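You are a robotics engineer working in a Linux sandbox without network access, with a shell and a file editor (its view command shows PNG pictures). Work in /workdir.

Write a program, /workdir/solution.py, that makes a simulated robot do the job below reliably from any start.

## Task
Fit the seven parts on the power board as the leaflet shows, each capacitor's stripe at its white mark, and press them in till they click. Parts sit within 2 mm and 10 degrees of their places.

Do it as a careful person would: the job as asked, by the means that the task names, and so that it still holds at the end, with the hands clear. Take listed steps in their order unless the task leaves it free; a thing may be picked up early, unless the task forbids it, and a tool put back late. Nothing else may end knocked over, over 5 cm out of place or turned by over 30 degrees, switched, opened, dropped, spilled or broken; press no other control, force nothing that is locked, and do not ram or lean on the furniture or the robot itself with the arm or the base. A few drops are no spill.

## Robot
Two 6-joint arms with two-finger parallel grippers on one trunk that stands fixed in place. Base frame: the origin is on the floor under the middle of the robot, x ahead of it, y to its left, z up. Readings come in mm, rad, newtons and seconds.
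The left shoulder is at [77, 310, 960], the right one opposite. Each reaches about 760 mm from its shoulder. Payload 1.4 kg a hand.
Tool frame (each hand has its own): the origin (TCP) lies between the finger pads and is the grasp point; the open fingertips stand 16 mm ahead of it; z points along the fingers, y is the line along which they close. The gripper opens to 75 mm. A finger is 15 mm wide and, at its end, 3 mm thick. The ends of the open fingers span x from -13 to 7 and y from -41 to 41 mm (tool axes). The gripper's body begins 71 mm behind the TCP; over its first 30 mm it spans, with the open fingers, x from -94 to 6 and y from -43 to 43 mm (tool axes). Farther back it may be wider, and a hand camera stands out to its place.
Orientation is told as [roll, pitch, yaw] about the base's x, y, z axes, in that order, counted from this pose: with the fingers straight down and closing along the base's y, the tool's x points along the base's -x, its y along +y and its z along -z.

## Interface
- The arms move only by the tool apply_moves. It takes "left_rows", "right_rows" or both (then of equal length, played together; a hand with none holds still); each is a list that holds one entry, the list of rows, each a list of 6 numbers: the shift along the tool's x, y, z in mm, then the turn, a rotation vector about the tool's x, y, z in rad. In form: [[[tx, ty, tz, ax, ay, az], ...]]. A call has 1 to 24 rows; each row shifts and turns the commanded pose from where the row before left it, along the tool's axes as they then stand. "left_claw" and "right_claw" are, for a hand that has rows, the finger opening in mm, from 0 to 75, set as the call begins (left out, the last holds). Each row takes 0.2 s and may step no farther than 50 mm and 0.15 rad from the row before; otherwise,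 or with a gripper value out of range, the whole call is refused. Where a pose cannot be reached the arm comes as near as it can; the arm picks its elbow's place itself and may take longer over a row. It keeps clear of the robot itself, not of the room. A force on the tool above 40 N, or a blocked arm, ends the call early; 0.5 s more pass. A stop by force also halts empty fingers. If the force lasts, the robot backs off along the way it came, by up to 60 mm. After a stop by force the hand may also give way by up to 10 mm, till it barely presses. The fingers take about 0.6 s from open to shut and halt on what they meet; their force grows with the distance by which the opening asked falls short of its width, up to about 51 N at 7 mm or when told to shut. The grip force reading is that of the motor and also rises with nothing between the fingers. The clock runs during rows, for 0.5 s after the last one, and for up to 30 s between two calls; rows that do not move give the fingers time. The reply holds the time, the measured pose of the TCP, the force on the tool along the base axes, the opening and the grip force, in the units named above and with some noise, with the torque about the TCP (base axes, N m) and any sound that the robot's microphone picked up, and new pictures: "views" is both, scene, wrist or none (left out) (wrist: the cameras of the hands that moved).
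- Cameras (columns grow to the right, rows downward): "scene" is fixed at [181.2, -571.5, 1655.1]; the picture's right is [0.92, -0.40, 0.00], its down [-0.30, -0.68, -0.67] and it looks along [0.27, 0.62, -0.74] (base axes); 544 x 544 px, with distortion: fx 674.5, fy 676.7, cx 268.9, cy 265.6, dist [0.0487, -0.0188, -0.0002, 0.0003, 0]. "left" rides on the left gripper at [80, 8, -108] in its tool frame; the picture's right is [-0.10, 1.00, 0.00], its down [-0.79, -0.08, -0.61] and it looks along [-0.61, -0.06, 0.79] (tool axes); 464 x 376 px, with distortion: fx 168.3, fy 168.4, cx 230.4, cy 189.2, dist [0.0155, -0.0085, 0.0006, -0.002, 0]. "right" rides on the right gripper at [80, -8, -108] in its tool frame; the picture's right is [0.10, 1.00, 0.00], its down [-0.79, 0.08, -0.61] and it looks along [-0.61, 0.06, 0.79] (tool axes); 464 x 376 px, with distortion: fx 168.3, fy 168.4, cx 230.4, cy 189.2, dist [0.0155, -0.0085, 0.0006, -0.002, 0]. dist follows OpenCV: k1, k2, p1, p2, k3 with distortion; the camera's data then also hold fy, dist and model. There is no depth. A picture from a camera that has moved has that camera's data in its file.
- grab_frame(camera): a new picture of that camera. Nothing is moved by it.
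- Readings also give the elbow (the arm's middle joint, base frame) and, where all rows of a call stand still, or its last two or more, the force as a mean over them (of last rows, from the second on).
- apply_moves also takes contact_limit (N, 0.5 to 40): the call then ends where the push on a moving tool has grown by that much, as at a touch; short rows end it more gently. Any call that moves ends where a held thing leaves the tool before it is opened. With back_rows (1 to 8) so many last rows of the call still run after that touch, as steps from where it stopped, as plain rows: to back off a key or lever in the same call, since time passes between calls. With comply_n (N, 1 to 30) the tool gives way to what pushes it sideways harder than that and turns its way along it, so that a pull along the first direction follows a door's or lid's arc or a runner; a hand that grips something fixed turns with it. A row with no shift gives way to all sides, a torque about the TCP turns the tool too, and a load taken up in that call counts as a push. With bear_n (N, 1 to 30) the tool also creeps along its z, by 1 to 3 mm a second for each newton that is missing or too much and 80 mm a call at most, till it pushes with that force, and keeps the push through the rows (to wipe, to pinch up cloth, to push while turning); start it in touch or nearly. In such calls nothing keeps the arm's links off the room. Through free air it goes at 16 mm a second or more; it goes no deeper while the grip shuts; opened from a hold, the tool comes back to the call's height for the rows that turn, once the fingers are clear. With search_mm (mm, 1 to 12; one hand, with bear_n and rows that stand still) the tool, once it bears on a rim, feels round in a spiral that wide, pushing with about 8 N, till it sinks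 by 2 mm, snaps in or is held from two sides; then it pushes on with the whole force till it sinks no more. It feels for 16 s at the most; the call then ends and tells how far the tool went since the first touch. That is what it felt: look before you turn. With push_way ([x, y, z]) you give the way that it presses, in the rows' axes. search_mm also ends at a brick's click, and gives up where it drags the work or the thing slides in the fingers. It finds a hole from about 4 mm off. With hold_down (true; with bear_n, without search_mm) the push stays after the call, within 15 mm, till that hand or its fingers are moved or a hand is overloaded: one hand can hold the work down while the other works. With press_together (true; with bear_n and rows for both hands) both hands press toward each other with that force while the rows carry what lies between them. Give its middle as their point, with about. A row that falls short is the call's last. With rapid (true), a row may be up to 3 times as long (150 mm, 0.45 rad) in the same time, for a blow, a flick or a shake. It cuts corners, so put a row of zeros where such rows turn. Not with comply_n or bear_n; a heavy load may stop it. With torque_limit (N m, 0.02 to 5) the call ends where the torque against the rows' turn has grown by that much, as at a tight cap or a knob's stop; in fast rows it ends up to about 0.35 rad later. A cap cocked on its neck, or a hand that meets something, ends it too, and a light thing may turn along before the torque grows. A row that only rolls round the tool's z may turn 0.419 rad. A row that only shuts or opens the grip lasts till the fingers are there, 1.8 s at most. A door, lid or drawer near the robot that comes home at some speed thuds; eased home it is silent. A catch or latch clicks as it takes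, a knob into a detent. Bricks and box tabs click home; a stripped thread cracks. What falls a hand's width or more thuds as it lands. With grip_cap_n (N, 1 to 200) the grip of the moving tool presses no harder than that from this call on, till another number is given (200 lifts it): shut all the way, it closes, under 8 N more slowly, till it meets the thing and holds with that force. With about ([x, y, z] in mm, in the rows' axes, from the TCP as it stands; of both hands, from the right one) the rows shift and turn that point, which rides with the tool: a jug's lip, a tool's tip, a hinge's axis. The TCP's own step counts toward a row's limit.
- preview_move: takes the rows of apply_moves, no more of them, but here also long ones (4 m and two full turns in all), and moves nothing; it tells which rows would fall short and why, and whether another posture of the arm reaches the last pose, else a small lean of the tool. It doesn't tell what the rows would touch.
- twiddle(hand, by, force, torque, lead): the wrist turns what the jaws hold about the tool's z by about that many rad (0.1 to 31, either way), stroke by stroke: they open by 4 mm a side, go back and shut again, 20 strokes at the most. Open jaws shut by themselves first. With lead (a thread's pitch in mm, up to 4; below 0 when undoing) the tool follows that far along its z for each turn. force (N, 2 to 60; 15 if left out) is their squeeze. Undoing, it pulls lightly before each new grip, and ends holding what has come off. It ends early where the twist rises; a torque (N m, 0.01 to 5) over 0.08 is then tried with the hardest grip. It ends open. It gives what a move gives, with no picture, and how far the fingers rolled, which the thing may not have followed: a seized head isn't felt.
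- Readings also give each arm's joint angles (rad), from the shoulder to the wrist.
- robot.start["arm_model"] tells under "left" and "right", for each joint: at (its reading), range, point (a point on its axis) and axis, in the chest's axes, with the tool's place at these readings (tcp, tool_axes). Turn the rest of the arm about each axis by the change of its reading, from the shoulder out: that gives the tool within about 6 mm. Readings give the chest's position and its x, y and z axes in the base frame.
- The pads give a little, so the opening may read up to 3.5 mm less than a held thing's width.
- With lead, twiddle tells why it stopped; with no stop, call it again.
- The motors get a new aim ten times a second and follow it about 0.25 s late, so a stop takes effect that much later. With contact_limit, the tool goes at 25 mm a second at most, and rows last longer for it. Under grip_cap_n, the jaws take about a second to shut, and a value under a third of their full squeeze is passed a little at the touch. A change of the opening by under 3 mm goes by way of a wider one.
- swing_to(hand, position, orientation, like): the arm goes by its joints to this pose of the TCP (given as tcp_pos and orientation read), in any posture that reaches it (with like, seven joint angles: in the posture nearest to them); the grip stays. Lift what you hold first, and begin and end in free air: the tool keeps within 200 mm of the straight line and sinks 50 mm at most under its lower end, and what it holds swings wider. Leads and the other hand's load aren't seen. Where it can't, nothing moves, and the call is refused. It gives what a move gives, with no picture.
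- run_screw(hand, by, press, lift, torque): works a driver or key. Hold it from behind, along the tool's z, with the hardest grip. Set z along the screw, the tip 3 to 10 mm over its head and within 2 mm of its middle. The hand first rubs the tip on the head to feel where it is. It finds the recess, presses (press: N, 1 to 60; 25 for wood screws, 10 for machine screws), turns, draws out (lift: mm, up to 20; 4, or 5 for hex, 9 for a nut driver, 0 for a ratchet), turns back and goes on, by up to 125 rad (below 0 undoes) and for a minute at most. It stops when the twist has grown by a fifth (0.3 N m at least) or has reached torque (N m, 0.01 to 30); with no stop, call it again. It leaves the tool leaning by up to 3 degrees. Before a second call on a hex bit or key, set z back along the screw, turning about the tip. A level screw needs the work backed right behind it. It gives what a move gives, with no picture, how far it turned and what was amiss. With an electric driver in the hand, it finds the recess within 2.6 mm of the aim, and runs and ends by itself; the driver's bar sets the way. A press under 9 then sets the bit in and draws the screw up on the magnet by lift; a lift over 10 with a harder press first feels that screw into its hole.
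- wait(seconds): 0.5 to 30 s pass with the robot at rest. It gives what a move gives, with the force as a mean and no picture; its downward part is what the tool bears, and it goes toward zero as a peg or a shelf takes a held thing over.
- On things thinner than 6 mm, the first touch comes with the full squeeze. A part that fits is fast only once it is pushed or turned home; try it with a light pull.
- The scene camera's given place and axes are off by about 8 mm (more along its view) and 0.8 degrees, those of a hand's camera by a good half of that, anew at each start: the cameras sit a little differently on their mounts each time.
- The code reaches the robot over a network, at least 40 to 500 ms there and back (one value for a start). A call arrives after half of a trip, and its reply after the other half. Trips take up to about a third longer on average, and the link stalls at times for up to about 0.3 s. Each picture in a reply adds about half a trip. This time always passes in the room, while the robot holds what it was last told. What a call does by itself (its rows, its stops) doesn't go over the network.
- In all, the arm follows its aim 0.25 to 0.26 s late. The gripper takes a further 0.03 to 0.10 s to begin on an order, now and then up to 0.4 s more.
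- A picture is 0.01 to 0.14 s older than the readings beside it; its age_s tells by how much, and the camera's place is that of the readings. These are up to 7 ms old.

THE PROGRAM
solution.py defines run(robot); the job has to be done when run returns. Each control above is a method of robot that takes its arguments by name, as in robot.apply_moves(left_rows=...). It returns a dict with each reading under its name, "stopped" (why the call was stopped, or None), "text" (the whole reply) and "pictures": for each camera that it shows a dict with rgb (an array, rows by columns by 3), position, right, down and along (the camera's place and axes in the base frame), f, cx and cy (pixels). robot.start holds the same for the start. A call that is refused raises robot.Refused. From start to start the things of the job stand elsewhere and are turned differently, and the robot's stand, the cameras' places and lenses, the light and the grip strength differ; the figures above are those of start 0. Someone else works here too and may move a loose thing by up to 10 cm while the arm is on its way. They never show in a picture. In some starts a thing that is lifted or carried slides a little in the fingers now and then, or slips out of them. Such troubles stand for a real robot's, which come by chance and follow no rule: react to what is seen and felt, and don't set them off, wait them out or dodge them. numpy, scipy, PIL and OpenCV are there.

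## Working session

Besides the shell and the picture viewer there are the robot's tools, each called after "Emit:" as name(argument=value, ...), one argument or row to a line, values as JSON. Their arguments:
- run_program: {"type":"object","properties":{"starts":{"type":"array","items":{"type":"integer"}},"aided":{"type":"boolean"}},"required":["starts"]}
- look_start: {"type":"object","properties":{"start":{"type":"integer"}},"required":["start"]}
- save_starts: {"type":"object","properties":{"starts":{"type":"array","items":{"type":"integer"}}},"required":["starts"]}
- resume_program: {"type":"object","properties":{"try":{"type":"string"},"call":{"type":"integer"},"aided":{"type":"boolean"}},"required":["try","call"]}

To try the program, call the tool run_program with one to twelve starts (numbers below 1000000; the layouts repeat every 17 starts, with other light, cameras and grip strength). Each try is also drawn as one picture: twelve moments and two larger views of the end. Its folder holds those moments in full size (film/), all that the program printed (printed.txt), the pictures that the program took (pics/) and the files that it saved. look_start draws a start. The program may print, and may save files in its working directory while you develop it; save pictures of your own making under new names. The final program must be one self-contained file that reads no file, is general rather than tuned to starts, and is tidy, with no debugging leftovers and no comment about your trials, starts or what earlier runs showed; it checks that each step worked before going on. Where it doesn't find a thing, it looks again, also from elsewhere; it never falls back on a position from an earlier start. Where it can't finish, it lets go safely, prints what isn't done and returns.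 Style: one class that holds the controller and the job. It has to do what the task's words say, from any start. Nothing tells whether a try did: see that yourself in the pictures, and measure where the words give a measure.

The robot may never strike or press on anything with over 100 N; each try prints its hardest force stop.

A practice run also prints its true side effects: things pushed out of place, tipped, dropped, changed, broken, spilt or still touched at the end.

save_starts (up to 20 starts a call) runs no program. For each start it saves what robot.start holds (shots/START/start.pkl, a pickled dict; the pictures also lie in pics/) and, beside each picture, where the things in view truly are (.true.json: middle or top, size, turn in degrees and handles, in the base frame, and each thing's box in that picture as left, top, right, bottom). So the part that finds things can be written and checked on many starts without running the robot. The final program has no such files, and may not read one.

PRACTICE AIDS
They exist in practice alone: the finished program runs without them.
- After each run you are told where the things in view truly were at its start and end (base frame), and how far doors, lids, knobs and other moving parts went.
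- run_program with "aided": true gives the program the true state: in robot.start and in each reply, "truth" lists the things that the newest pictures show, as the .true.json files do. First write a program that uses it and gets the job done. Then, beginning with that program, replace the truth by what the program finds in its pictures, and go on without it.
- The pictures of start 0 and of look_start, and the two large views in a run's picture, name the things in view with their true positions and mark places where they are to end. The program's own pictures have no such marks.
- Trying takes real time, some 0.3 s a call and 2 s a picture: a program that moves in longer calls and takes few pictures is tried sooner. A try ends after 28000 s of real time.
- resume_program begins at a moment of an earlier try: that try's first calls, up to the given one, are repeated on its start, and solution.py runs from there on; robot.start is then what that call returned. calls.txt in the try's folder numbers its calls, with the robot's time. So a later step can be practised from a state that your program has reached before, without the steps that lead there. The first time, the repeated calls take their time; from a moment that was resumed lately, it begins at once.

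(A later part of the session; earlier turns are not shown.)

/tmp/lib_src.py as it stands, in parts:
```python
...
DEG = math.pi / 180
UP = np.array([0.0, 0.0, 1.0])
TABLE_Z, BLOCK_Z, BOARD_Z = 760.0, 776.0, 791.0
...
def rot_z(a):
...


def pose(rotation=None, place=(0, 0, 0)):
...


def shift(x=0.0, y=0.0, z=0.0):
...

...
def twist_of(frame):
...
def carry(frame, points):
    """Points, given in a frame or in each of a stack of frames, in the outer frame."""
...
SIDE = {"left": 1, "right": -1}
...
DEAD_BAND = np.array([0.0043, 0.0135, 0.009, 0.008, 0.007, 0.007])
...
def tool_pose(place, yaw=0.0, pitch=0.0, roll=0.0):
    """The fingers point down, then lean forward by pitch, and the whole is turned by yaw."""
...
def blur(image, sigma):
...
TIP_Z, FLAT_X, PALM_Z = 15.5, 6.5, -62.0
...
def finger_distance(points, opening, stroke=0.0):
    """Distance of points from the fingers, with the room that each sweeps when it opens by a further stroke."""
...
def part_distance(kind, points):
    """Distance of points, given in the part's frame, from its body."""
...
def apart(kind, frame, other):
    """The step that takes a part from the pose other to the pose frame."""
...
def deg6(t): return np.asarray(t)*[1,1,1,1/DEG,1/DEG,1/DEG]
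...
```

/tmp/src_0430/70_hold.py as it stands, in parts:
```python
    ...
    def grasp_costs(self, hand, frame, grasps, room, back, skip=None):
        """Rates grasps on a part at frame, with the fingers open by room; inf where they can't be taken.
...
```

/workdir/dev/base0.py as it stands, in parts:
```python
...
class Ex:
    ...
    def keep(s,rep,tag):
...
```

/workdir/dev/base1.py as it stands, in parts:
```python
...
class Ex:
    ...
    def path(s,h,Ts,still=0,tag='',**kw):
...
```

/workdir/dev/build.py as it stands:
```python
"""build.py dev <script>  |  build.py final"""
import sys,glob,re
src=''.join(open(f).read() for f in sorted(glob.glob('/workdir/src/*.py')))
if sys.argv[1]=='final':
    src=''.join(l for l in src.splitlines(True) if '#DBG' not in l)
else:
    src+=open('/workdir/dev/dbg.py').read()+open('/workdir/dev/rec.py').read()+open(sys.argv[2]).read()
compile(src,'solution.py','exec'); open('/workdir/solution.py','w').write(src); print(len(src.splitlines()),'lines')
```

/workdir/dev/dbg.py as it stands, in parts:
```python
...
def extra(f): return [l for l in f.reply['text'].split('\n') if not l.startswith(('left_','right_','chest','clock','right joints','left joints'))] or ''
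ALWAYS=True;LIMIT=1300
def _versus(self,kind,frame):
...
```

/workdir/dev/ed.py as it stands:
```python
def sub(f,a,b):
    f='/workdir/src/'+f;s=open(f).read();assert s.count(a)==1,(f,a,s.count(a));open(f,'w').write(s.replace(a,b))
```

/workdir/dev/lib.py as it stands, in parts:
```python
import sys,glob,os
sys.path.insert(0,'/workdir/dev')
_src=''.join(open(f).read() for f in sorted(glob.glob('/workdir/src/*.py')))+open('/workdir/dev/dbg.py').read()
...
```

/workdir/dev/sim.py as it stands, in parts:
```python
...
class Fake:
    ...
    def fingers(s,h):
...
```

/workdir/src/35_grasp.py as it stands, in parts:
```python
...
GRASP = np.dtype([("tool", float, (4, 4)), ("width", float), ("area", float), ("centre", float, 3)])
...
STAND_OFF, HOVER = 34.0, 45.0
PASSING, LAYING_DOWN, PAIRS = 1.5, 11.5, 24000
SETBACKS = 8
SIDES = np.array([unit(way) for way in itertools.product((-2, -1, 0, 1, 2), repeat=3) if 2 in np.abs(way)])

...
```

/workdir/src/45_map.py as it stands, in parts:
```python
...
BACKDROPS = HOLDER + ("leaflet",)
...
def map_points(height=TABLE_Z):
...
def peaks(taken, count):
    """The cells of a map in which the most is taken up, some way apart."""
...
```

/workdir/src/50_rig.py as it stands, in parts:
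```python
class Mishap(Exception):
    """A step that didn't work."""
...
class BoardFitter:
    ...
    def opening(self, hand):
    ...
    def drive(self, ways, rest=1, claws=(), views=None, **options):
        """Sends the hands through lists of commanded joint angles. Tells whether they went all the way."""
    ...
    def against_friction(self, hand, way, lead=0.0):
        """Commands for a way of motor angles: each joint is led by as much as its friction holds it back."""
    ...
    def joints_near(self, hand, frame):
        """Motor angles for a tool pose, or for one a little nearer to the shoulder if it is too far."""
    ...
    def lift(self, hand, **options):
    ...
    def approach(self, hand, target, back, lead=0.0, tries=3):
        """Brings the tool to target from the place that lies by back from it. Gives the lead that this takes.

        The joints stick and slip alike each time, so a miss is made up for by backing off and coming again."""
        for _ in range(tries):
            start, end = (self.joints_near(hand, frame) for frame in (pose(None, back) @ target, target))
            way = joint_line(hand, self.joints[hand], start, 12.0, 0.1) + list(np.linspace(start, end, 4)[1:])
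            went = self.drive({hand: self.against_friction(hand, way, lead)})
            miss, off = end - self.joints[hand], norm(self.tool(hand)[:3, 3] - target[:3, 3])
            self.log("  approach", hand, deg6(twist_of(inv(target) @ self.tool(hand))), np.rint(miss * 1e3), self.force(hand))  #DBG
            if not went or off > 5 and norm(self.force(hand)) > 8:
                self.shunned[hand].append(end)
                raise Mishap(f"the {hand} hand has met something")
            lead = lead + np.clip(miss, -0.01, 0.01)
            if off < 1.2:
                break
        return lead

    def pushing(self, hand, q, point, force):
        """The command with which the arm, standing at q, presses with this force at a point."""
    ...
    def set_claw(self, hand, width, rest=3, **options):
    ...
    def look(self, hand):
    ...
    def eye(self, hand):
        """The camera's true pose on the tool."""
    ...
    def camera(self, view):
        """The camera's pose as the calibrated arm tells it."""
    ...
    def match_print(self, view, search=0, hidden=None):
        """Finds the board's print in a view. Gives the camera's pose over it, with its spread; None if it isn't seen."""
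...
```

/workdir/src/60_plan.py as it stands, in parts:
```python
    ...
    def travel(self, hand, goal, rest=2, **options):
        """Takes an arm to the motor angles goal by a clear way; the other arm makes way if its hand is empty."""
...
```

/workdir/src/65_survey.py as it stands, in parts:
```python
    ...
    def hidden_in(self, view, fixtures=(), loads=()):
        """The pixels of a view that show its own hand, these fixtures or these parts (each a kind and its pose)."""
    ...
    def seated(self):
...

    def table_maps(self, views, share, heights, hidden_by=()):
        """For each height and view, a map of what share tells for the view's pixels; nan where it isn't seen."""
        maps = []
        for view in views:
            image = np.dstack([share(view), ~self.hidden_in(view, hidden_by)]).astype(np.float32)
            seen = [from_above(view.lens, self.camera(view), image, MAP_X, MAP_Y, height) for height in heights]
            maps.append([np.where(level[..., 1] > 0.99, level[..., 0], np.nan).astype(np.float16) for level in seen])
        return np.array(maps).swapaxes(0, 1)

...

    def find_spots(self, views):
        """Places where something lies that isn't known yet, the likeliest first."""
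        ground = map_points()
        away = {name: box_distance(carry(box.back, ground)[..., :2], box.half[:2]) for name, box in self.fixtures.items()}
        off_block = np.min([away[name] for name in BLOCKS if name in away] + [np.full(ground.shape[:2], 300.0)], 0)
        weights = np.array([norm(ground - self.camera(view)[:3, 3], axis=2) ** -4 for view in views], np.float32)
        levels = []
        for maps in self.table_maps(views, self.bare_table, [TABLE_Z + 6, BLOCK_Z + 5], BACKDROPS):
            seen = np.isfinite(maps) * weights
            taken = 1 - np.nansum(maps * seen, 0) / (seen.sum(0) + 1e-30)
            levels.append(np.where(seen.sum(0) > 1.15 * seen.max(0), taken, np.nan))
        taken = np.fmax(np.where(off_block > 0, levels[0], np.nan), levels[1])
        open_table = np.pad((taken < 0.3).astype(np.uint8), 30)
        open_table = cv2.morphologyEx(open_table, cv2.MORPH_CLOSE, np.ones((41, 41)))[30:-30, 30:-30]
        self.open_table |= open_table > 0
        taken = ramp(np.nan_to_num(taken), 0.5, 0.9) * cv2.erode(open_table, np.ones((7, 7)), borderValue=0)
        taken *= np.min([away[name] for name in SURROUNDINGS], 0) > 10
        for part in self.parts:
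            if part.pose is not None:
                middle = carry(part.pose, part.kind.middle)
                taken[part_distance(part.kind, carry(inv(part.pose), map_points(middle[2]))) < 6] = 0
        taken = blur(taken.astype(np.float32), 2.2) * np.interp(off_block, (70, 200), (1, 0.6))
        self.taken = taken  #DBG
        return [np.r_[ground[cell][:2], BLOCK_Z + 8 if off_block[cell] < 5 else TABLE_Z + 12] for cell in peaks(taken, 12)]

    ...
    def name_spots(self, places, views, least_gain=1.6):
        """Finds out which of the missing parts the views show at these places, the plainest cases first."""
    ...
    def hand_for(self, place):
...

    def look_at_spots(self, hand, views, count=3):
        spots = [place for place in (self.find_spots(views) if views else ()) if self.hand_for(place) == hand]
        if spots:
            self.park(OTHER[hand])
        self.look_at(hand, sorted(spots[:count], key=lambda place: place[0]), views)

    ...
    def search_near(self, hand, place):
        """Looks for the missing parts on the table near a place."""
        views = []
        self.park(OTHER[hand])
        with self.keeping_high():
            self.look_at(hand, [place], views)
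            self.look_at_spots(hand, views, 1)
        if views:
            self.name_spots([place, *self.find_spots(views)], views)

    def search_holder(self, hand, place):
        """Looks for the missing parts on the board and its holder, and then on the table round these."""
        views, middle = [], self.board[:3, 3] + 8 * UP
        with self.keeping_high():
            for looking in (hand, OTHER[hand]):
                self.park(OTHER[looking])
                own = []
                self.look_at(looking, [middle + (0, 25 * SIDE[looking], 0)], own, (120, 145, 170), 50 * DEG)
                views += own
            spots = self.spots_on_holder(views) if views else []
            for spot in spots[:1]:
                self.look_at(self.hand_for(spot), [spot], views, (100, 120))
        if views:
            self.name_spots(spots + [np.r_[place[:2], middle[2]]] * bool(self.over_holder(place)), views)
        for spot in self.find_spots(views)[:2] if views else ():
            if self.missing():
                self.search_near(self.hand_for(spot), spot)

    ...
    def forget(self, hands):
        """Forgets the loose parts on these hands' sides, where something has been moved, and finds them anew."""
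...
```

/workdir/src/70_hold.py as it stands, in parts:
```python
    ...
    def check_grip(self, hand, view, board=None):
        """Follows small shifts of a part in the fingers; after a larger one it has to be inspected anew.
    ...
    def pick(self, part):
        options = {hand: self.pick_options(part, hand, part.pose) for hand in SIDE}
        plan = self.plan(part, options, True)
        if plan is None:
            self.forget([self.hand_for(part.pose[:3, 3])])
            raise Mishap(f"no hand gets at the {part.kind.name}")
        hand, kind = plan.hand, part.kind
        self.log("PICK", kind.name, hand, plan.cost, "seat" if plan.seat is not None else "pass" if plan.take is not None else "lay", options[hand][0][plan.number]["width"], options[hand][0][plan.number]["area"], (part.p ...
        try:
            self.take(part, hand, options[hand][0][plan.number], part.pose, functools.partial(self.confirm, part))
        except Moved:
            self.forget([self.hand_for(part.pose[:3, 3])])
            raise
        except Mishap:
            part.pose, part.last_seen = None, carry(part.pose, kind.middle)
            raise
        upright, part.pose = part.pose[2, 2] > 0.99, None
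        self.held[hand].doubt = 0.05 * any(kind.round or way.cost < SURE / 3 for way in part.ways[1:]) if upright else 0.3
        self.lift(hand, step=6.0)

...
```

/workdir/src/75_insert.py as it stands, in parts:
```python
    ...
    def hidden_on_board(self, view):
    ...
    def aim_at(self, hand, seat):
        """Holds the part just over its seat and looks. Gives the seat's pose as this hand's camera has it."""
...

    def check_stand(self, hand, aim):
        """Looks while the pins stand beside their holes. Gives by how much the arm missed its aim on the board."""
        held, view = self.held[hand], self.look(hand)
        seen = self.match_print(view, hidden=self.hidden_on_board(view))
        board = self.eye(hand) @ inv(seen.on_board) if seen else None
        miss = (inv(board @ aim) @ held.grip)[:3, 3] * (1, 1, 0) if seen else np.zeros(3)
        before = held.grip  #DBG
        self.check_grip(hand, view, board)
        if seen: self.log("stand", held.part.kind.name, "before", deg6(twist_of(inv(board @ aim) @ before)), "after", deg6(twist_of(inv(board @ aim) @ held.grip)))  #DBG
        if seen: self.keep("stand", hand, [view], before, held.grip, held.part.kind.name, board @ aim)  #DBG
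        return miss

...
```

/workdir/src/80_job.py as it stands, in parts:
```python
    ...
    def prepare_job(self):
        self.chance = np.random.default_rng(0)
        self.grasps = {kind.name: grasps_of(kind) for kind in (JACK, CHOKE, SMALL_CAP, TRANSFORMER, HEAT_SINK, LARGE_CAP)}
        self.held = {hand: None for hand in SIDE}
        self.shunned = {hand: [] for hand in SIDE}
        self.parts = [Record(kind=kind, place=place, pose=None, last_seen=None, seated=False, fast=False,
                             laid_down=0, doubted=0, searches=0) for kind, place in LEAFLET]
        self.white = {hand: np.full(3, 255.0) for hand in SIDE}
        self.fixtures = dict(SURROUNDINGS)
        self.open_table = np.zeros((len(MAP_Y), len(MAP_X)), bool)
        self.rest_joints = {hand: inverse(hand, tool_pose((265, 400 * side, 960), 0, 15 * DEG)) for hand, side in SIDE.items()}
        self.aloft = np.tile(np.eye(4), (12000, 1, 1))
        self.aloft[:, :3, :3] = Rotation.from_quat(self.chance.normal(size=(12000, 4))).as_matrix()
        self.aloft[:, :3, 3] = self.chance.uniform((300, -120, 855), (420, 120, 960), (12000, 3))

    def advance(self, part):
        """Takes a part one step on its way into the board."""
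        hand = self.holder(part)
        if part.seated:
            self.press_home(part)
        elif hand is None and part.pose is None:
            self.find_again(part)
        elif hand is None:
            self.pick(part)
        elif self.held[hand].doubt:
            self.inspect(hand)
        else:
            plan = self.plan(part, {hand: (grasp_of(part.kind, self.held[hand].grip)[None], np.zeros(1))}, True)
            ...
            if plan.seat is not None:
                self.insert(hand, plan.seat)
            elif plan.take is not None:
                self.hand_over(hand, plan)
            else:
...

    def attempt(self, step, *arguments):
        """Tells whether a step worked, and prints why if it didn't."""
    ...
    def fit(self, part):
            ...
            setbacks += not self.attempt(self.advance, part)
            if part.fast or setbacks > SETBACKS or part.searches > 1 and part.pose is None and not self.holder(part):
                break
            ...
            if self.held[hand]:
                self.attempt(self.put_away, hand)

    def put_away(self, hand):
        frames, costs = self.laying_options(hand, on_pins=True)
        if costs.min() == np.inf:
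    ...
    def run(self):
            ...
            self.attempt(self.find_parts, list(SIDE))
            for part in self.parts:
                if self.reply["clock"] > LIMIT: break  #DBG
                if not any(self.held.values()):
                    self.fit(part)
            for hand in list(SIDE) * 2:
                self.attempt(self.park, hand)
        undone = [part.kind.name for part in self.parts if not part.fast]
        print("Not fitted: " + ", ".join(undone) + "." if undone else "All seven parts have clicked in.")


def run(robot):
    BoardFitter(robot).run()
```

```bash
cd /workdir; cat > /tmp/e2.py <<'E'
import sys; sys.path.insert(0,'/workdir/dev')
from ed import sub
sub('50_rig.py','norm(self.force(hand)) > 8:','norm(self.force(hand)) > 11:')
I='75_insert.py'
s=open('/workdir/src/'+I).read()
a=s.index('    def check_stand(')
s=s[:a]+'''    def check_stand(self, view, aim):
        """Tells, from a view of pins that stand beside their holes, by how much the arm missed its aim on the board."""
        held = self.held[view.hand]
        seen = self.match_print(view, hidden=self.hidden_on_board(view))
        board = self.eye(view.hand) @ (inv(seen.on_board) if seen else inv(self.camera(view)) @ self.board)
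        miss = (inv(board @ aim) @ held.grip)[:3, 3] * (1, 1, 0)
        before = held.grip  #DBG
        self.check_grip(view.hand, view, board)
        self.log("stand", held.part.kind.name, "before", deg6(twist_of(inv(board @ aim) @ before)), "after", deg6(twist_of(inv(board @ aim) @ held.grip)), bool(seen))  #DBG
        self.keep("stand", view.hand, [view], before, held.grip, held.part.kind.name, board @ aim)  #DBG
        return miss

    def feel_in(self, hand, seat):
        """Lowers the pins onto the board, rubs them to and fro along a star so that they drop into their holes, and presses.

        Gives the view from before the pressing."""
        held, height = self.held[hand], 3.0
        wiggle = min(0.45 / norm(held.part.kind.tips - held.part.kind.tips.mean(0), axis=1).max(), 5 * DEG)
        star = STAR @ rot_z(self.chance.uniform(0, 2 * math.pi))
        mode = int(self.reply["clock"] * 10) % 4; height = (3.0, 4.5)[mode // 2]; self.log("MODE", mode)  #DBG
        if mode % 2: star, wiggle = np.array([rot_z(k * 66 * DEG)[:, 0] * np.interp(k, (0, 9, 32), (0.4, 1.3, 0.1)) for k in range(32)]) @ rot_z(self.chance.uniform(0, 7)), 4 * DEG  #DBG
        rows = [(z * UP, 0, np.zeros(3)) for z in np.linspace(12, height, 6)]
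        rows += [(2.5 * way + height * UP, wiggle * math.sin(1.37 * k), 0.45 * way - 1.5 * UP) for k, way in enumerate(star)]
        rows += [(np.zeros(3), 0, -push * UP) for push in (3.5, 5)]
        play = self.unknowns[hand][12:18]
        aims, commands, side = [self.joints[hand] + play * self.slack[hand]], [], np.zeros(6)
        for place, yaw, force in rows:
            aims.append(self.joints_near(hand, seat @ pose(rot_z(yaw), place) @ inv(held.grip)) + play * self.slack[hand])
            side = np.clip(side + (aims[-1] - aims[-2]) / 0.001, -1, 1)
            commands.append(self.pushing(hand, aims[-1], seat[:3, 3], seat[:3, :3] @ force) + (DEAD_BAND - play) * side)
        self.drive({hand: commands[:-2]}, 0, views="wrist")
        view = self.look(hand)
        self.log("  rubbed", deg6(twist_of(inv(seat) @ self.tool(hand) @ held.grip)), self.force(hand), self.heard)  #DBG
        self.drive({hand: commands[-2:]}, 0)
        self.log("  pressed", deg6(twist_of(inv(seat) @ self.tool(hand) @ held.grip)), self.force(hand), self.heard)  #DBG
        return view

    def press(self, hand, point, forces):
        """Presses down at a point with these forces in turn, from where the arm stands."""
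        q = self.joints[hand]
        self.drive({hand: [self.pushing(hand, q, point, -force * UP) for force in forces]}, 0)

    def clicked(self):
        """Tells whether the last thing heard is a part snapping in."""
        return bool(self.heard) and self.heard[-1] != "pop"

    def insert(self, hand, seat):
        held = self.held[hand]
        part = held.part
        self.travel(hand, self.joints_near(hand, shift(z=HOVER) @ self.board @ seat @ inv(held.grip)))
        self.heard = []
        try:
            frame, lag = self.aim_at(hand, seat), np.zeros(3)
            for count in range(8):
                x, y, spin = max(count - 1, 0) * self.chance.normal(0, (0.2, 0.2, 0.5 * DEG))
                aside = pose(rot_z(spin), (x, y, 0))
                self.log("CYCLE", part.kind.name, count, aside[:3, 3], lag)  #DBG
                view = self.feel_in(hand, frame @ aside @ pose(None, -lag))
                if not self.clicked() and (self.tool(hand) @ held.grip)[2, 3] < frame[2, 3] + 0.3:
                    self.press(hand, frame[:3, 3], (8, 11, 14))
                if self.clicked():
                    self.press(hand, frame[:3, 3], (4, 2.5))
                    if self.clicked():
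                        return self.let_go(hand, seat)
                lag = np.clip(lag + 0.6 * self.check_stand(view, seat @ aside), -6, 6)
            held.doubt, part.ways = 1.0, [Record(turn=turned, cost=0.0) for turned in [np.eye(4)] + part.kind.twins]
            self.shunned[hand].append(self.joints[hand])
            raise Mishap(f"the {part.kind.name} doesn't go into its holes")
        except Mishap:
            self.lift(hand)
            raise

    def let_go(self, hand, seat):
        """Opens the fingers so that they are as far from the seated part as from its neighbours, and leaves it."""
        held, tool = self.held[hand], shift(z=-3) @ self.tool(hand)
        part, self.held[hand] = held.part, None
        neighbours = np.vstack([carry(inv(tool) @ frame, kind.points) for kind, frame in self.seated()] + [100 * UP])
        room = max(range(6, 19, 2), key=lambda room: min(finger_distance(neighbours, held.width + room).min(), room / 2 + 1))
        part.pose, part.seated = self.board @ seat, True
        self.set_claw(hand, held.width + room)
        self.log("released", self.opening(hand), room, self.heard)  #DBG
        self.lift(hand)

    def press_home(self, part, force):
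        """Presses on a seated part's top with the shut fingers."""
        top = np.r_[part.kind.tips.mean(0)[:2] * 0.5, part.kind.height]
        pokes = np.array([(tool_pose(top, yaw * DEG, pitch * DEG) @ shift(z=-TIP_Z), 0, 100, top)
                          for yaw in range(0, 360, 20) for pitch in (0, 15, 30)], GRASP)
        costs = {hand: self.grasp_costs(hand, part.pose, pokes, 0, HOVER * UP, part) for hand in SIDE}
        hand = min(SIDE, key=lambda hand: costs[hand].min())
        if costs[hand].min() == np.inf:
            raise Mishap(f"no hand gets at the {part.kind.name}'s top")
        target = part.pose @ pokes["tool"][costs[hand].argmin()]
        self.claw[hand] = 0.0
        self.travel(hand, self.joints_near(hand, shift(z=30) @ target))
        try:
            lead = self.approach(hand, shift(z=9) @ target, 16 * UP)
            way = self.against_friction(hand, [self.joints_near(hand, shift(z=z) @ target) for z in (6, 3, 0)], lead)
            self.drive({hand: way + [self.pushing(hand, way[-1], target[:3, 3], -k / 3 * force * UP) for k in (1, 2, 3)]})
            self.log("PRESSED HOME", part.kind.name, hand, self.clicks, twist_of(inv(target) @ self.tool(hand))[:3], self.force(hand))  #DBG
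            self.shunned[hand].append(way[-1])
        finally:
            self.lift(hand)

    def loose(self):
        """How many of the seated parts have popped out again."""
        return max(len(self.seated()) - self.clicks, 0)

    def secure(self, last, force):
        """Presses the seated parts home, from the last one outwards, till as many have snapped in again as have popped out."""
        for part in sorted((part for part in self.parts if part.seated), key=lambda part: math.dist(part.place, last.place)):
            if self.loose():
                self.attempt(self.press_home, part, force)

'''
open('/workdir/src/'+I,'w').write(s)
sub('35_grasp.py','''SETBACKS = 8
''','''SETBACKS = 12
STAR_POINTS = [rot_z(k * 165 * DEG)[:, 0] * np.interp(k, (0, 1, 3, 11, 14), (0, 0.7, 1.4, 1.2, 0.15)) for k in range(15)]
STAR = np.vstack([np.linspace(a, b, 4)[1:] for a, b in zip(STAR_POINTS, STAR_POINTS[1:])])
''')
J='80_job.py'
sub(J,'''seated=False, fast=False,
                             laid_down=0''','''seated=False,
                             laid_down=0''')
sub(J,'''        if part.seated:
            self.press_home(part)
        elif hand is None and''','''        if hand is None and''')
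sub(J,'if part.fast or setbacks','if part.seated or setbacks')
sub(J,'''                self.attempt(self.put_away, hand)
''','''                self.attempt(self.put_away, hand)
        if part.seated:
            self.secure(part, 9)
''')
sub(J,'''            for hand in list(SIDE) * 2:
                self.attempt(self.park, hand)
        undone = [part.kind.name for part in self.parts if not part.fast]
        print("Not fitted: " + ", ".join(undone) + "." if undone else "All seven parts have clicked in.")
''','''            if not any(self.held.values()):
                self.secure(self.parts[-1], 14)
            for hand in list(SIDE) * 2:
                self.attempt(self.park, hand)
        undone = [part.kind.name for part in self.parts if not part.seated]
        print("Not fitted: " + ", ".join(undone) + "." if undone else "All seven parts sit in the board.")
        if self.loose():
            print(f"Not pressed home: {self.loose()} of the parts in the board popped up and didn't click again.")
''')
S='65_survey.py'
sub(S,'''    def table_maps(self, views, share, heights, hidden_by=()):''','''    def table_maps(self, views, share, heights, fixtures=(), parts=()):''')
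sub(S,'~self.hidden_in(view, hidden_by)]','~self.hidden_in(view, fixtures, parts)]')
sub(S,'''    def find_spots(self, views):
        """Places where something lies that isn't known yet, the likeliest first."""
        ground = map_points()
''','''    def find_spots(self, views, near=None):
        """Places where something lies that isn't known yet, the likeliest first; near tells where it is expected."""
        ground, known = map_points(), [(part.kind, part.pose) for part in self.parts if part.pose is not None and not part.seated]
''')
sub(S,'[TABLE_Z + 6, BLOCK_Z + 5], BACKDROPS):','[TABLE_Z + 6, BLOCK_Z + 5], BACKDROPS, known + self.seated()):')
sub(S,'''        for part in self.parts:
            if part.pose is not None:
                middle = carry(part.pose, part.kind.middle)
                taken[part_distance(part.kind, carry(inv(part.pose), map_points(middle[2]))) < 6] = 0
        taken = blur(taken.astype(np.float32), 2.2) * np.interp(off_block, (70, 200), (1, 0.6))
''','''        for kind, frame in known:
            taken[part_distance(kind, carry(inv(frame), map_points(carry(frame, kind.middle)[2]))) < 6] = 0
        astray = off_block if near is None else norm(ground - near, axis=2)
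        taken = (blur(taken.astype(np.float32), 2.2) * np.interp(astray, (70, 200), (1, 0.6))
                 * np.interp(weights.max(0) ** -0.25, (300, 450), (1, 0.4)))
''')
sub(S,'''    def look_at_spots(self, hand, views, count=3):
        spots = [place for place in (self.find_spots(views) if views else ()) if self.hand_for(place) == hand]
''','''    def look_at_spots(self, hand, views, count=3, near=None):
        spots = [place for place in (self.find_spots(views, near) if views else ()) if self.hand_for(place) == hand]
''')
sub(S,'self.look_at_spots(hand, views, 1)','self.look_at_spots(hand, views, 1, place)')
sub(S,'self.name_spots([place, *self.find_spots(views)], views)','self.name_spots([place, *self.find_spots(views, place)], views)')
sub(S,'for spot in self.find_spots(views)[:2] if views else ():','for spot in self.find_spots(views, place)[:2] if views else ():')
sub('70_hold.py','''        except Moved:
            self.forget([self.hand_for(part.pose[:3, 3])])
            raise
        except Mishap:
            part.pose, part.last_seen = None, carry(part.pose, kind.middle)
            raise
''','''        except Mishap as mishap:
            part.pose, part.last_seen = None, carry(part.pose, kind.middle)
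            if isinstance(mishap, Moved) and part.last_seen[2] > BLOCK_Z:
                self.forget([self.hand_for(part.last_seen)])
            raise
''')
E
python3 /tmp/e2.py; grep -n 'def peaks' -A16 src/45_map.py; cat dev/sim.py | head -150
```

```text
106:def peaks(taken, count):
107-    """The cells of a map in which the most is taken up, some way apart."""
108-    ground, cells = map_points(), []
109-    while len(cells) < count and taken.max() > 0.25:
110-        cells.append(np.unravel_index(taken.argmax(), taken.shape))
111-        taken = taken * (norm(ground - ground[cells[-1]], axis=2) > 22)
112-    return cells
113-
114-
"""a kinematic stand-in for the robot, with pictures"""
import sys,os,pickle,json,glob,time; sys.path.insert(0,'/workdir')
from solution import *
import solution as S
COL=dict(table=(.1,.42,.47),board=(.25,.5,.3),holder=(.22,.22,.24),paper=(.78,.77,.72),wall=(.5,.55,.62),hand=(.15,.15,.16))
class Fake:
    class Refused(Exception): pass
    def __init__(s,st,slips=()):
        L=st%17;s.r=np.random.default_rng(st);s.base=pickle.load(open(f'/workdir/shots/{L}/start.pkl','rb'))
        parts,fx,s.board,_=pickle.load(open(f'/tmp/fit{L}.pkl','rb'));s.fx=fx
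        K={k.name:k for k,_ in LEAFLET};s.parts=[Record(kind=K[n],pose=p.copy(),by={},snapped=False) for n,p,*_ in parts]
        s.u={h:USUAL+SPREAD*s.r.normal(size=30)*np.r_[[.7]*6,[.3]*12,[.7]*12] for h in SIDE}
        s.cmd={h:pose(Rotation.from_euler('xyz',s.base[h+'_orientation']).as_matrix()@DOWN,s.base[h+'_tcp_pos']) for h in SIDE}
        s.mount={h:inv(s.cmd[h])@camera_pose(s.base['pictures'][h]) for h in SIDE}
        s.q={h:inverse(h,s.cmd[h]) for h in SIDE};s.sl={h:np.zeros(6) for h in SIDE};s.open={h:75. for h in SIDE};s.claw=dict(s.open)
        s.lens={h:make_lens(s.base['pictures'][h]) for h in SIDE};s.clock=0;s.n=s.pics=0;s.heard=[];s.notes=[];s.cpu=0;s.last=time.process_time();s.worst={}
        s.start=s.rep(list(SIDE));s.slips=dict(slips)
    def exact(s): return [(p.kind,p.pose) for p in s.parts]
    def tool(s,h): return true_pose(h,s.u[h],s.q[h],s.sl[h])
    def render(s,h):
        s.pics+=1;lens=s.lens[h];cam=s.tool(h)@s.mount[h]@twist(s.u[h][24:]);rays=lens.rays
        img=np.empty(rays.shape[:2]+(3,),np.float32);img[:]=COL['wall'];x,y,D=on_plane(rays,cam,TABLE_Z)
        t=(x>170)&(x<900)&(abs(y)<600)&(D<2000);D=np.where(t,D,np.inf);img[t]=COL['table']
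        def put(solids,fr,col):
            d,l=cast(solids,rays,inv(fr)@cam);m=d<D;D[m]=d[m];img[m]=np.outer(np.array([.6,.7,1])[l[m]%FACES],col)
        for n,b in s.fx.items():
            if n=='leaflet': put([slab('',(-72,-70),(-210,210),(-150,140))],b.pose,np.array(COL['paper'])/.6)
            else: put([slab('',*np.c_[-b.half,b.half-(0,0,.3*(n=='holder'))])],b.pose,MATERIALS['pink'][0] if 'block' in n else COL['holder'])
        u,v,d=on_plane(fine_rays(lens,(0,0,*lens.size),2),inv(s.board)@cam)
        pr=cv2.resize(cv2.remap(PRINT,(u+70)*8-.5,(v+50)*8-.5,cv2.INTER_LINEAR),lens.size,interpolation=cv2.INTER_AREA)
        u,v,d=on_plane(rays,inv(s.board)@cam);m=(abs(u)<67)&(abs(v)<43)&(d<D)&(d>0);D[m]=d[m];img[m]=COL['board']+pr[m][:,None]*(np.array([.85,.85,.85])-COL['board'])
        for g in SIDE:
            loc=inv(s.tool(g))@cam;d=finger_depth(rays,loc,s.open[g],0)
            d=np.minimum(d,cast([slab('',*np.c_[m_-h_,m_+h_]) for m_,h_ in list(zip(*hand_boxes(g,s.open[g])))[:2 if g==h else 4]],rays,loc)[0]);m=(d<D)&(d>0);D[m]=d[m];img[m]=COL['hand']
        for p in sorted(s.parts,key=lambda p:-norm(p.pose[:3,3]-cam[:3,3])):
            px=project(lens,cam,carry(p.pose,p.kind.points))
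            if px.min()<-900: continue
            l,t=np.maximum(px.min(0).astype(int)-2,0);r,b=np.minimum(px.max(0).astype(int)+3,lens.size)
            if r-l<2 or b-t<2: continue
            d,lab=cast(p.kind.solids,fine_rays(lens,(l,t,r,b),3),inv(p.pose)@cam);up=lambda a:np.repeat(np.repeat(a,3,0),3,1)
            m=d<up(D[t:b,l:r]);big=up(img[t:b,l:r]);cols=np.array([c for c,_,_ in MATERIALS.values()])[p.kind.materials]*(.8+.12*(np.arange(len(p.kind.materials))%3))[:,None]
            big[m]=cols[lab[m]];img[t:b,l:r]=cv2.resize(big,(r-l,b-t),interpolation=cv2.INTER_AREA)
        img=blur(img,.75)+s.r.normal(0,.008,img.shape);nom=forward(h,s.q[h])@s.mount[h]
        return dict(s.base['pictures'][h],rgb=np.clip(img*255,0,255).astype(np.uint8),position=nom[:3,3],right=nom[:3,0],down=nom[:3,1],along=nom[:3,2])
    def rep(s,views=(),text=''):
        r={k:v for k,v in s.base.items() if k!='pictures'};s.n+=1;s.clock+=.8;r['clock']=s.clock;r['stopped']=None
        r['text']=text+''.join('\nheard: '+x for x in s.heard);s.heard=[];r['pictures']={h:s.render(h) for h in views}
        for h,g in SIDE.items():
            q=s.q[h];T=forward(h,q);r[h+'_tcp_pos']=T[:3,3].tolist();r[h+'_orientation']=Rotation.from_matrix(T[:3,:3]@DOWN).as_euler('xyz').tolist()
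            r[h+'_joint angles']=[-g*q[0],q[1],0,q[2],q[3],np.pi/2+g*q[4],g*q[5]];r[h+'_grip_width']=s.open[h]
        s.last=time.process_time();return r
    def note(s,*a): s.notes.append((round(s.clock),)+a)
    def hit(s,what,gap):
        if gap<-.5 and gap<s.worst.get((what,s.clock//15),0)-.7: s.worst[what,s.clock//15]=gap;s.note('HIT',what,round(gap,1))
    def fingers(s,h):
        T=s.tool(h);held=[p for p in s.parts if h in p.by]
        if held:
            p=held[0]
            if s.claw[h]>s.open[h]+1:
                del p.by[h];s.open[h]=s.claw[h]
                if not p.by and not p.snapped:
                    lean,hs=resting(p.kind,p.pose);c=carry(p.pose,p.kind.middle);s.note('DROP',p.kind.name,round(c[2]-hs[0]),np.rint(c).tolist())
                    p.pose=nudged(p.kind,p.pose,np.r_[0,0,hs[0]-c[2],-lean])
            return
        for p in s.parts:
            G=inv(T)@p.pose
            if norm(carry(G,p.kind.middle))<45 and not p.snapped:
                if p.kind.round:
                    w=G[1,:3];a=math.atan2(w[1],w[0]);G0=G@pose(rot_z(a))
                else: a=0;G0=G
                g=grasp_of(p.kind,G0)
                if g['area']>4 and s.claw[h]<g['width'] and abs(carry(G0,g['centre'])[1])<s.open[h]/2 and s.open[h]>g['width']:
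                    C=centred(p.kind,G0)@pose(rot_z(-a));s.note('grip',h,p.kind.name,np.round(deg6(apart(p.kind,C,G)),1).tolist(),round(float(g['area'])))
                    p.by[h]=C;s.open[h]=float(g['width'])-.9;return
        s.open[h]=s.claw[h]
    def step(s,h):
        q=solve(h,s.cmd[h])
        if leeway(q)<-.003: s.short=True;s.note('short',h,np.round(q,2).tolist());return
        m=np.clip(s.q[h],q-DEAD_BAND,q+DEAD_BAND)
        for p in s.parts:
            if h in p.by:
                loc=inv(s.board)@true_pose(h,s.u[h],m,s.sl[h])@p.by[h]
                if loc[2,3]<-3 and (abs(loc[:2,3])<(90,70)).all(): return
        s.sl[h]=np.clip(s.sl[h]+(m-s.q[h])/PLAY,-1,1);s.q[h]=m;T=s.tool(h)
        for p in s.parts:
            if h==next(iter(p.by),None) and not p.snapped:
                p.pose=T@p.by[h];loc=inv(s.board)@p.pose;tips=carry(loc,p.kind.tips)
                if tips[:,2].min()<0 and (abs(tips[0,:2])<(70,45)).all():
                    for k,pl in LEAFLET:
                        for sp in (0,math.pi)[:1+k.half_turn] if k is p.kind else ():
                            seat=shift(*pl)@pose(rot_z(sp));e=norm((tips-carry(seat,k.tips))[:,:2],axis=1).max()
                            if e<.9 and not p.snapped: p.snapped=True;p.pose=s.board@seat;s.heard.append('snap');s.note('snap',k.name,pl)
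            elif h not in p.by and norm(p.pose[:3,3]-T[:3,3])<250:
                s.hit(h+' '+p.kind.name,hand_distance(carry(inv(T)@p.pose,p.kind.points[len(p.kind.tips):]),h,round(s.open[h])).min())
        P=carry(T,hand_points(h,round(s.open[h])));s.hit(h+' table',P[:,2].min()-TABLE_Z)
        for n,b in s.fx.items(): s.hit(h+' '+n,box_distance(carry(b.back,P),b.half).min())
        o=OTHER[h];s.hit('hands',hand_distance(carry(inv(s.tool(o)),P),o,round(s.open[o])).min())
    def trouble(s):
        for p in s.parts:
            if len(p.by)==1 and not p.snapped:
                h=next(iter(p.by));how=s.slips.get(p.kind.name[:4]);c=carry(p.pose,p.kind.middle);loc=carry(inv(s.board),c)
                if how and c[2]>815 and (how=='any' or (abs(loc[:2])<(70,45)).all()):
                    del s.slips[p.kind.name[:4]];del p.by[h];s.open[h]=0.
                    for _ in range(200):
                        way=p.kind.rests[s.r.integers(1,len(p.kind.rests))];R=rot_z(s.r.uniform(0,7))@turn_between(way,UP)
                        at=c*(1,1,0)+s.r.normal(0,25,3)*(1,1,0);loc=carry(inv(s.board),at);floor=TABLE_Z
                        d=box_distance(loc[:2],np.array([84,59]));db=min(box_distance(carry(b.back,at)[:2],b.half[:2]) for n,b in s.fx.items() if 'block' in n)
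                        if -22<d<22 or -15<db<22 or any(norm((o.pose[:3,3]-at)[:2])<o.kind.radius+p.kind.radius for o in s.parts if o is not p): continue
                        floor=BOARD_Z if d<0 else BLOCK_Z if db<0 else TABLE_Z
                        p.pose=pose(R,at-R@p.kind.middle*(1,1,0)+(floor-(p.kind.points@R[2]).min())*UP);break
                    s.note('SLIP',p.kind.name,np.rint(at).tolist(),floor)
    def think(s): d=min(time.process_time()-s.last,30);s.cpu+=d;s.clock+=d
    def apply_moves(s,views=None,**k):
        s.think();H=[h for h in SIDE if h+'_rows' in k];s.short=False;n={len(k[h+'_rows'][0]) for h in H};assert len(n)==1 and 1<=max(n)<=24,n
        for h in H: assert 0<=k[h+'_claw']<=75;s.claw[h]=k[h+'_claw'];s.fingers(h)
        for i in range(max(n)):
            s.clock+=.2
            for h in H:
                w=k[h+'_rows'][0][i];assert norm(w[:3])<=50 and norm(w[3:])<=.15,w
                s.cmd[h]=s.cmd[h]@twist(np.array(w));s.step(h)
        s.trouble()
        return s.rep(H if views else (),'out of reach' if s.short else '')
    def swing_to(s,hand,**k): s.think();s.cmd[hand]=forward(hand,s.q[hand]);return s.rep()
    def grab_frame(s,camera): s.think();return s.rep([camera])
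if __name__=='__main__':
  for st in map(int,sys.argv[1:]):
    os.makedirs(f'/tmp/f/start{st}',exist_ok=True);os.chdir(f'/tmp/f/start{st}');os.system('rm -f keep.pkl');f=Fake(st,[x.split(':') for x in os.environ.get('SLIPS','').split()]);S.run(f)
    open('notes.txt','w').write('\n'.join(map(str,f.notes)))
    print(st,f.n,'calls',f.pics,'pics clock',round(f.clock),'cpu',round(f.cpu),'snapped',sum(p.snapped for p in f.parts),[n for n in f.notes if n[1] not in('grip','snap')][:12],flush=True)
```

```bash
cd /workdir; cat > /tmp/e3.py <<'E'
import sys; sys.path.insert(0,'/workdir/dev')
from ed import sub
sub('45_map.py','''def peaks(taken, count):
    """The cells of a map in which the most is taken up, some way apart."""
    ground, cells = map_points(), []
    while len(cells) < count and taken.max() > 0.25:
''','''def peaks(taken, count, trust=1.0):
    """The cells of a map in which the most is taken up, some way apart; those with less trust come later."""
    ground, cells, taken = map_points(), [], (taken > 0.25) * taken * trust
    while len(cells) < count and taken.max() > 0:
''')
sub('65_survey.py','''        taken = (blur(taken.astype(np.float32), 2.2) * np.interp(astray, (70, 200), (1, 0.6))
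                 * np.interp(weights.max(0) ** -0.25, (300, 450), (1, 0.4)))
''','''        taken = blur(taken.astype(np.float32), 2.2) * np.interp(astray, (70, 200), (1, 0.6))
        cells = peaks(taken, 12, np.interp(weights.max(0) ** -0.25, (300, 450), (1, 0.4)))
''')
sub('65_survey.py','for cell in peaks(taken, 12)]','for cell in cells]')
E
python3 /tmp/e3.py; sed -i 's/ALWAYS=True;LIMIT=1300/LIMIT=1900/' dev/dbg.py; python3 dev/build.py dev dev/p9.py; ls /tmp/fit*.pkl | wc -l; export OMP_NUM_THREADS=1; (timeout 550 python3 dev/sim.py 2 > /tmp/s2.txt 2>&1 &  SLIPS="ring:any" timeout 550 python3 dev/sim.py 13 > /tmp/s13.txt 2>&1; wait); cat /tmp/s2.txt /tmp/s13.txt
```

```text
2719 lines
17
Setback: the heat sink isn't to be seen.
Setback: the heat sink isn't to be seen.
Not fitted: heat sink.
2 308 calls 157 pics clock 1092 cpu 87 snapped 6 [(307, 'DROP', 'barrel jack', 12, [266.0, 200.0, 784.0]), (397, 'HIT', 'right holder', np.float64(-1.1)), (1084, 'HIT', 'right large capacitor', np.float64(-3.1))]
Setback: it isn't clear how the barrel jack lies.
Setback: it isn't clear how the barrel jack lies.
Setback: the ring choke slipped out of the left hand.
Setback: the large capacitor isn't to be seen.
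Setback: the large capacitor isn't to be seen.
Not fitted: large capacitor.
13 318 calls 162 pics clock 1093 cpu 78 snapped 6 [(327, 'HIT', 'right holder', np.float64(-2.0)), (344, 'SLIP', 'ring choke', [331.0, 287.0, 0.0], 776.0)]
```

```bash
cd /workdir; python3 - <<'E'
import pickle,sys
sys.path.insert(0,'/workdir')
from solution import *
for L in (2,13):
    parts,fx,b,_=pickle.load(open(f'/tmp/fit{L}.pkl','rb'))
    print([(n,np.rint(p[:3,3]).tolist()) for n,p,*_ in parts])
E
grep -A60 '===== heat' /tmp/f/start13/out.txt | grep -v 'sight\|approach\|spot' | cut -c1-200 | head -50; python3 dev/lay.py | grep -A1 '^2 \|^13 ' | cut -c1-400
```

```text
[('barrel jack', [630.0, 160.0, 774.0]), ('ring choke', [509.0, 304.0, 766.0]), ('small capacitor', [351.0, -270.0, 777.0]), ('small capacitor', [393.0, -255.0, 777.0]), ('transformer', [546.0, 214.0, 775.0]), ('large capacitor', [440.0, -240.0, 775.0])]
[('barrel jack', [647.0, -212.0, 776.0]), ('ring choke', [347.0, 271.0, 783.0]), ('small capacitor', [557.0, -163.0, 777.0]), ('small capacitor', [517.0, -142.0, 777.0]), ('transformer', [397.0, 292.0, 776.0]), ('heat sink', [571.0, -210.0, 786.0])]
573 ===== heat sink 53.96
573 PICK heat sink right 7.69 pass 15.00 53.80 [ 0.32  0.09 -0.94]
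577 confirm heat sink [ 0.86  1.76 -1.46  0.08  0.05  0.27] miss 0.02 0.02 795 -2708.20 [0] [ 0.17  1.26 -1.39  0.2   0.17  0.28]
579 confirm heat sink [-0.27 -0.32  0.55 -0.    0.1   0.06] miss 0.02 0.02 1010 -4153.47 [0] [-0.1   0.95 -0.85  0.2   0.28  0.34]
584 closing right 14.10 15.00
585 closed right 14.10 15.00 0.10 [-0.4  1.1 -0.5]
603 inspect heat sink [ 0.44 -0.17 -0.3  -0.03  0.06 -0.19] sd [0.71 0.23 1.06 0.43 0.67 0.38] miss 0.01 2777 [-2582, -876, -1943, -506] [0] [ 2.47 -0.05 -0.21] [-2.09  1.46  1.36 -0.04  0.02  0.08]
603 PLAN heat sink right 5.44 ('pass', np.float64(24.0), np.float64(48.13680440273397), array([1.16])) 55.352859551943844
613 grip right heat sink [ 0.15  0.02 -0.8   0.08  0.17  0.14] miss 0.01 996 -1207.30 [-1.84 -0.35 -0.18  0.1   0.2  -0.07]
617 offered heat sink [ 0.17  0.41  0.21 -0.2   0.03 -0.15] lined [ 0.35 -0.13 -1.45] sd [1.22 1.13 0.51] miss 0.06 755 -458.68
619 offered heat sink [ 0.05  0.42  0.17 -0.18  0.   -0.16] lined [ 0.35 -0.13 -1.45] sd [0.94 0.92 0.38] miss 0.07 1644 -953.19
624 closing left 23.10 24
625 closed left 23.10 24 0.00 [ 0.2 -0.3 -1.3]
644 inspect heat sink [ 0.15 -0.45 -0.14  0.12  0.13 -0.27] sd [0.44 0.18 0.78 0.32 0.65 0.45] miss 0.02 4349 [-4770, -2712, -3871, -2586] [0] [0.94 0.47 0.33] [-1.52 -0.73  1.12  0.15 -0.28  0.  ]
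644 PLAN heat sink left 2.13 seat 51.104179537773675
654 grip left heat sink [-0.08  0.02  0.28 -0.   -0.29 -0.08] miss 0.07 1118 -964.29 [-1.31 -0.46  0.58 -0.08 -0.13 -0.14]
654 CYCLE heat sink 0 [0. 0. 0.] [0. 0. 0.]
654 MODE 2
660 ~~ ['heard: snap']
665   rubbed [-0.16 -2.93 -0.4  -0.72  0.21 -1.14] [ 0.2 -0.3 -1.3] ['snap']
666   pressed [-0.13 -3.02 -0.67 -0.75  0.2  -1.03] [ 0.2 -0.3 -1.3] ['snap']
669 released 42.00 18 ['snap']
671 ===== large capacitor 59.34
679 block left 1.36 [395.58 290.27 760.  ] -75.00
679 block left 1.36 [395.58 290.27 760.  ] -75.00
692 block right 1.28 [ 578.52 -175.74  760.  ] -118.00
692 block right 1.28 [ 578.52 -175.74  760.  ] -118.00
868 !!! the large capacitor isn't to be seen
878 block left 1.59 [395.06 292.21 760.  ] -75.00
878 block left 1.59 [395.06 292.21 760.  ] -75.00
894 block right 1.49 [ 578.52 -175.74  760.  ] -118.00
894 block right 1.49 [ 578.52 -175.74  760.  ] -118.00
1088 !!! the large capacitor isn't to be seen
1093 END 99.62 318 311 MB
2 J(510,-281,767 y-157 t90) H(633,166,783 y-173 t90) L(445,-239,790 y-162) BL(554,210,768 y-110) BR(426,-245,768 y-72) K(523,292,766 y35 t95) s(355,-268,785 y-72) s(398,-254,785 y18) T(554,210,786 y-110)
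3 J(548,-123,779 y-70) H(436,271,788 y-79) L(498,-141,790 y-160) BL(377,259,768 y-79) BR(479,-148,768 y-70) K(289,302,766 y76 t95) s(409,-174,785 y-70) s(451,-158,785 y20) T(377,259,786 y-79)
--
13 J(651,-208,779 y-118) H(501,376,769 y-113 t90) L(570,-215,779 y68 t122) BL(397,293,768 y-75) K(344,281,782 y24 t95) s(520,-138,785 y-118) s(560,-160,785 y-28) T(397,293,786 y-75)
14 J(605,-231,779 y-110) H(368,157,768 y76 t108) L(557,-224,787 y-1 t90) BL(324,237,768 y-106) BR(536,-207,768 y-110) K(248,264,782 y-1 t95) s(454,-161,782 y-48 t90) s(541,-152,766 y-60 t90) T(324,237,786 y-106)
```

```bash
cd /workdir; python3 - <<'E'
s=open('dev/sim.py').read()
s=s.replace("""                del p.by[h];s.open[h]=s.claw[h]
""","""                del p.by[h];s.open[h]=s.claw[h]
                if p.snapped and p.kind.name[:4] in os.environ.get('POP',''): s.heard.append('pop')
""")
open('dev/sim.py','w').write(s)
E
export OMP_NUM_THREADS=1; (POP=heat timeout 550 python3 dev/sim.py 16 > /tmp/s2.txt 2>&1 &  SLIPS="ring:board smal:any" timeout 550 python3 dev/sim.py 6 > /tmp/s13.txt 2>&1; wait); cat /tmp/s2.txt /tmp/s13.txt; grep 'PRESSED\|released' /tmp/f/start16/out.txt
```

```text
Setback: the ring choke has shifted in the fingers.
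Setback: the heat sink has shifted in the fingers.
Setback: the heat sink has shifted in the fingers.
Setback: the heat sink has shifted in the fingers.
All seven parts sit in the board.
Not pressed home: 1 of the parts in the board popped up and didn't click again.
16 287 calls 76 pics clock 850 cpu 36 snapped 7 [(420, 'HIT', 'left ring choke', np.float64(-3.3)), (420, 'HIT', 'left table', np.float64(-26.7)), (420, 'HIT', 'left holder', np.float64(-10.9)), (553, 'HIT', 'right heat sink', np.float64(-0.9)), (553, 'HIT', 'right heat sink', np.float64(-1.6)), (553, 'HIT', 'right heat sink', np.float64(-3.2)), (553, 'HIT', 'right holder', np.float64(-6.7)), (568, 'HIT', 'left ring choke', np.float64(-1.0)), (568, 'HIT', 'left holder', np.float64(-8.4)), (568, 'HIT', 'left holder', np.float64(-12.1)), (583, 'HIT', 'right transformer', np.float64(-1.4)), (584, 'HIT', 'right transformer', np.float64(-2.8))]
Setback: the barrel jack has shifted in the fingers.
Setback: the ring choke slipped out of the left hand.
Setback: the small capacitor slipped out of the left hand.
All seven parts sit in the board.
6 310 calls 138 pics clock 998 cpu 64 snapped 7 [(350, 'SLIP', 'ring choke', [487.0, 92.0, 0.0], 791.0), (512, 'SLIP', 'small capacitor', [386.0, 98.0, 0.0], 760.0)]
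195 released 31.00 18 ['snap']
265 released 28.00 18 ['snap']
306 released 31.00 18 ['snap']
346 released 31.00 18 ['snap']
388 released 44.00 14 ['snap']
539 released 40.00 16 ['snap', 'pop']
554 PRESSED HOME heat sink right 5 [23.23  5.83 27.41] [ 0.6 -0.2  0.3]
569 PRESSED HOME ring choke left 5 [50.41  3.22 20.36] [-0.6 -0.3  0. ]
585 PRESSED HOME transformer right 5 [ 40.41 -16.66  24.2 ] [ 0.6 -0.2  0.3]
597 PRESSED HOME barrel jack right 5 [-7.73 15.81 30.52] [ 0.6 -0.2  0.3]
612 PRESSED HOME small capacitor right 5 [-10.69 -13.91  34.75] [ 0.6 -0.2  0.3]
628 PRESSED HOME small capacitor right 5 [28.38 16.22 29.03] [ 0.6 -0.2  0.3]
667 released 28.00 6 ['snap']
675 PRESSED HOME large capacitor right 6 [51.23 -0.77 23.48] [ 0.6 -0.2  0.3]
684 PRESSED HOME transformer right 6 [38.44 16.87 24.99] [ 0.6 -0.2  0.3]
699 PRESSED HOME ring choke left 6 [50.41  3.22 20.36] [-0.6 -0.3  0. ]
714 PRESSED HOME heat sink right 6 [ 16.15 -13.75  29.17] [ 0.6 -0.2  0.3]
727 PRESSED HOME small capacitor right 6 [28.52 16.16 28.94] [ 0.6 -0.2  0.3]
740 PRESSED HOME small capacitor right 6 [-10.31 -14.05  34.68] [ 0.6 -0.2  0.3]
755 PRESSED HOME barrel jack right 6 [-8.12 15.73 30.6 ] [ 0.6 -0.2  0.3]
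771 PRESSED HOME large capacitor left 6 [ 80.65 -14.53  36.47] [-0.6 -0.3  0. ]
786 PRESSED HOME transformer right 6 [ 64.63 -27.73  34.7 ] [ 0.6 -0.2  0.3]
801 PRESSED HOME ring choke left 6 [58.74 31.52 36.76] [-0.6 -0.3  0. ]
816 PRESSED HOME heat sink right 6 [69.58 17.83 23.87] [ 0.6 -0.2  0.3]
825 PRESSED HOME small capacitor right 6 [ 76.95 -12.95  27.19] [ 0.6 -0.2  0.3]
834 PRESSED HOME small capacitor right 6 [37.45 12.83 42.87] [ 0.6 -0.2  0.3]
844 PRESSED HOME barrel jack right 6 [ 34.47 -25.95  34.18] [ 0.6 -0.2  0.3]
```

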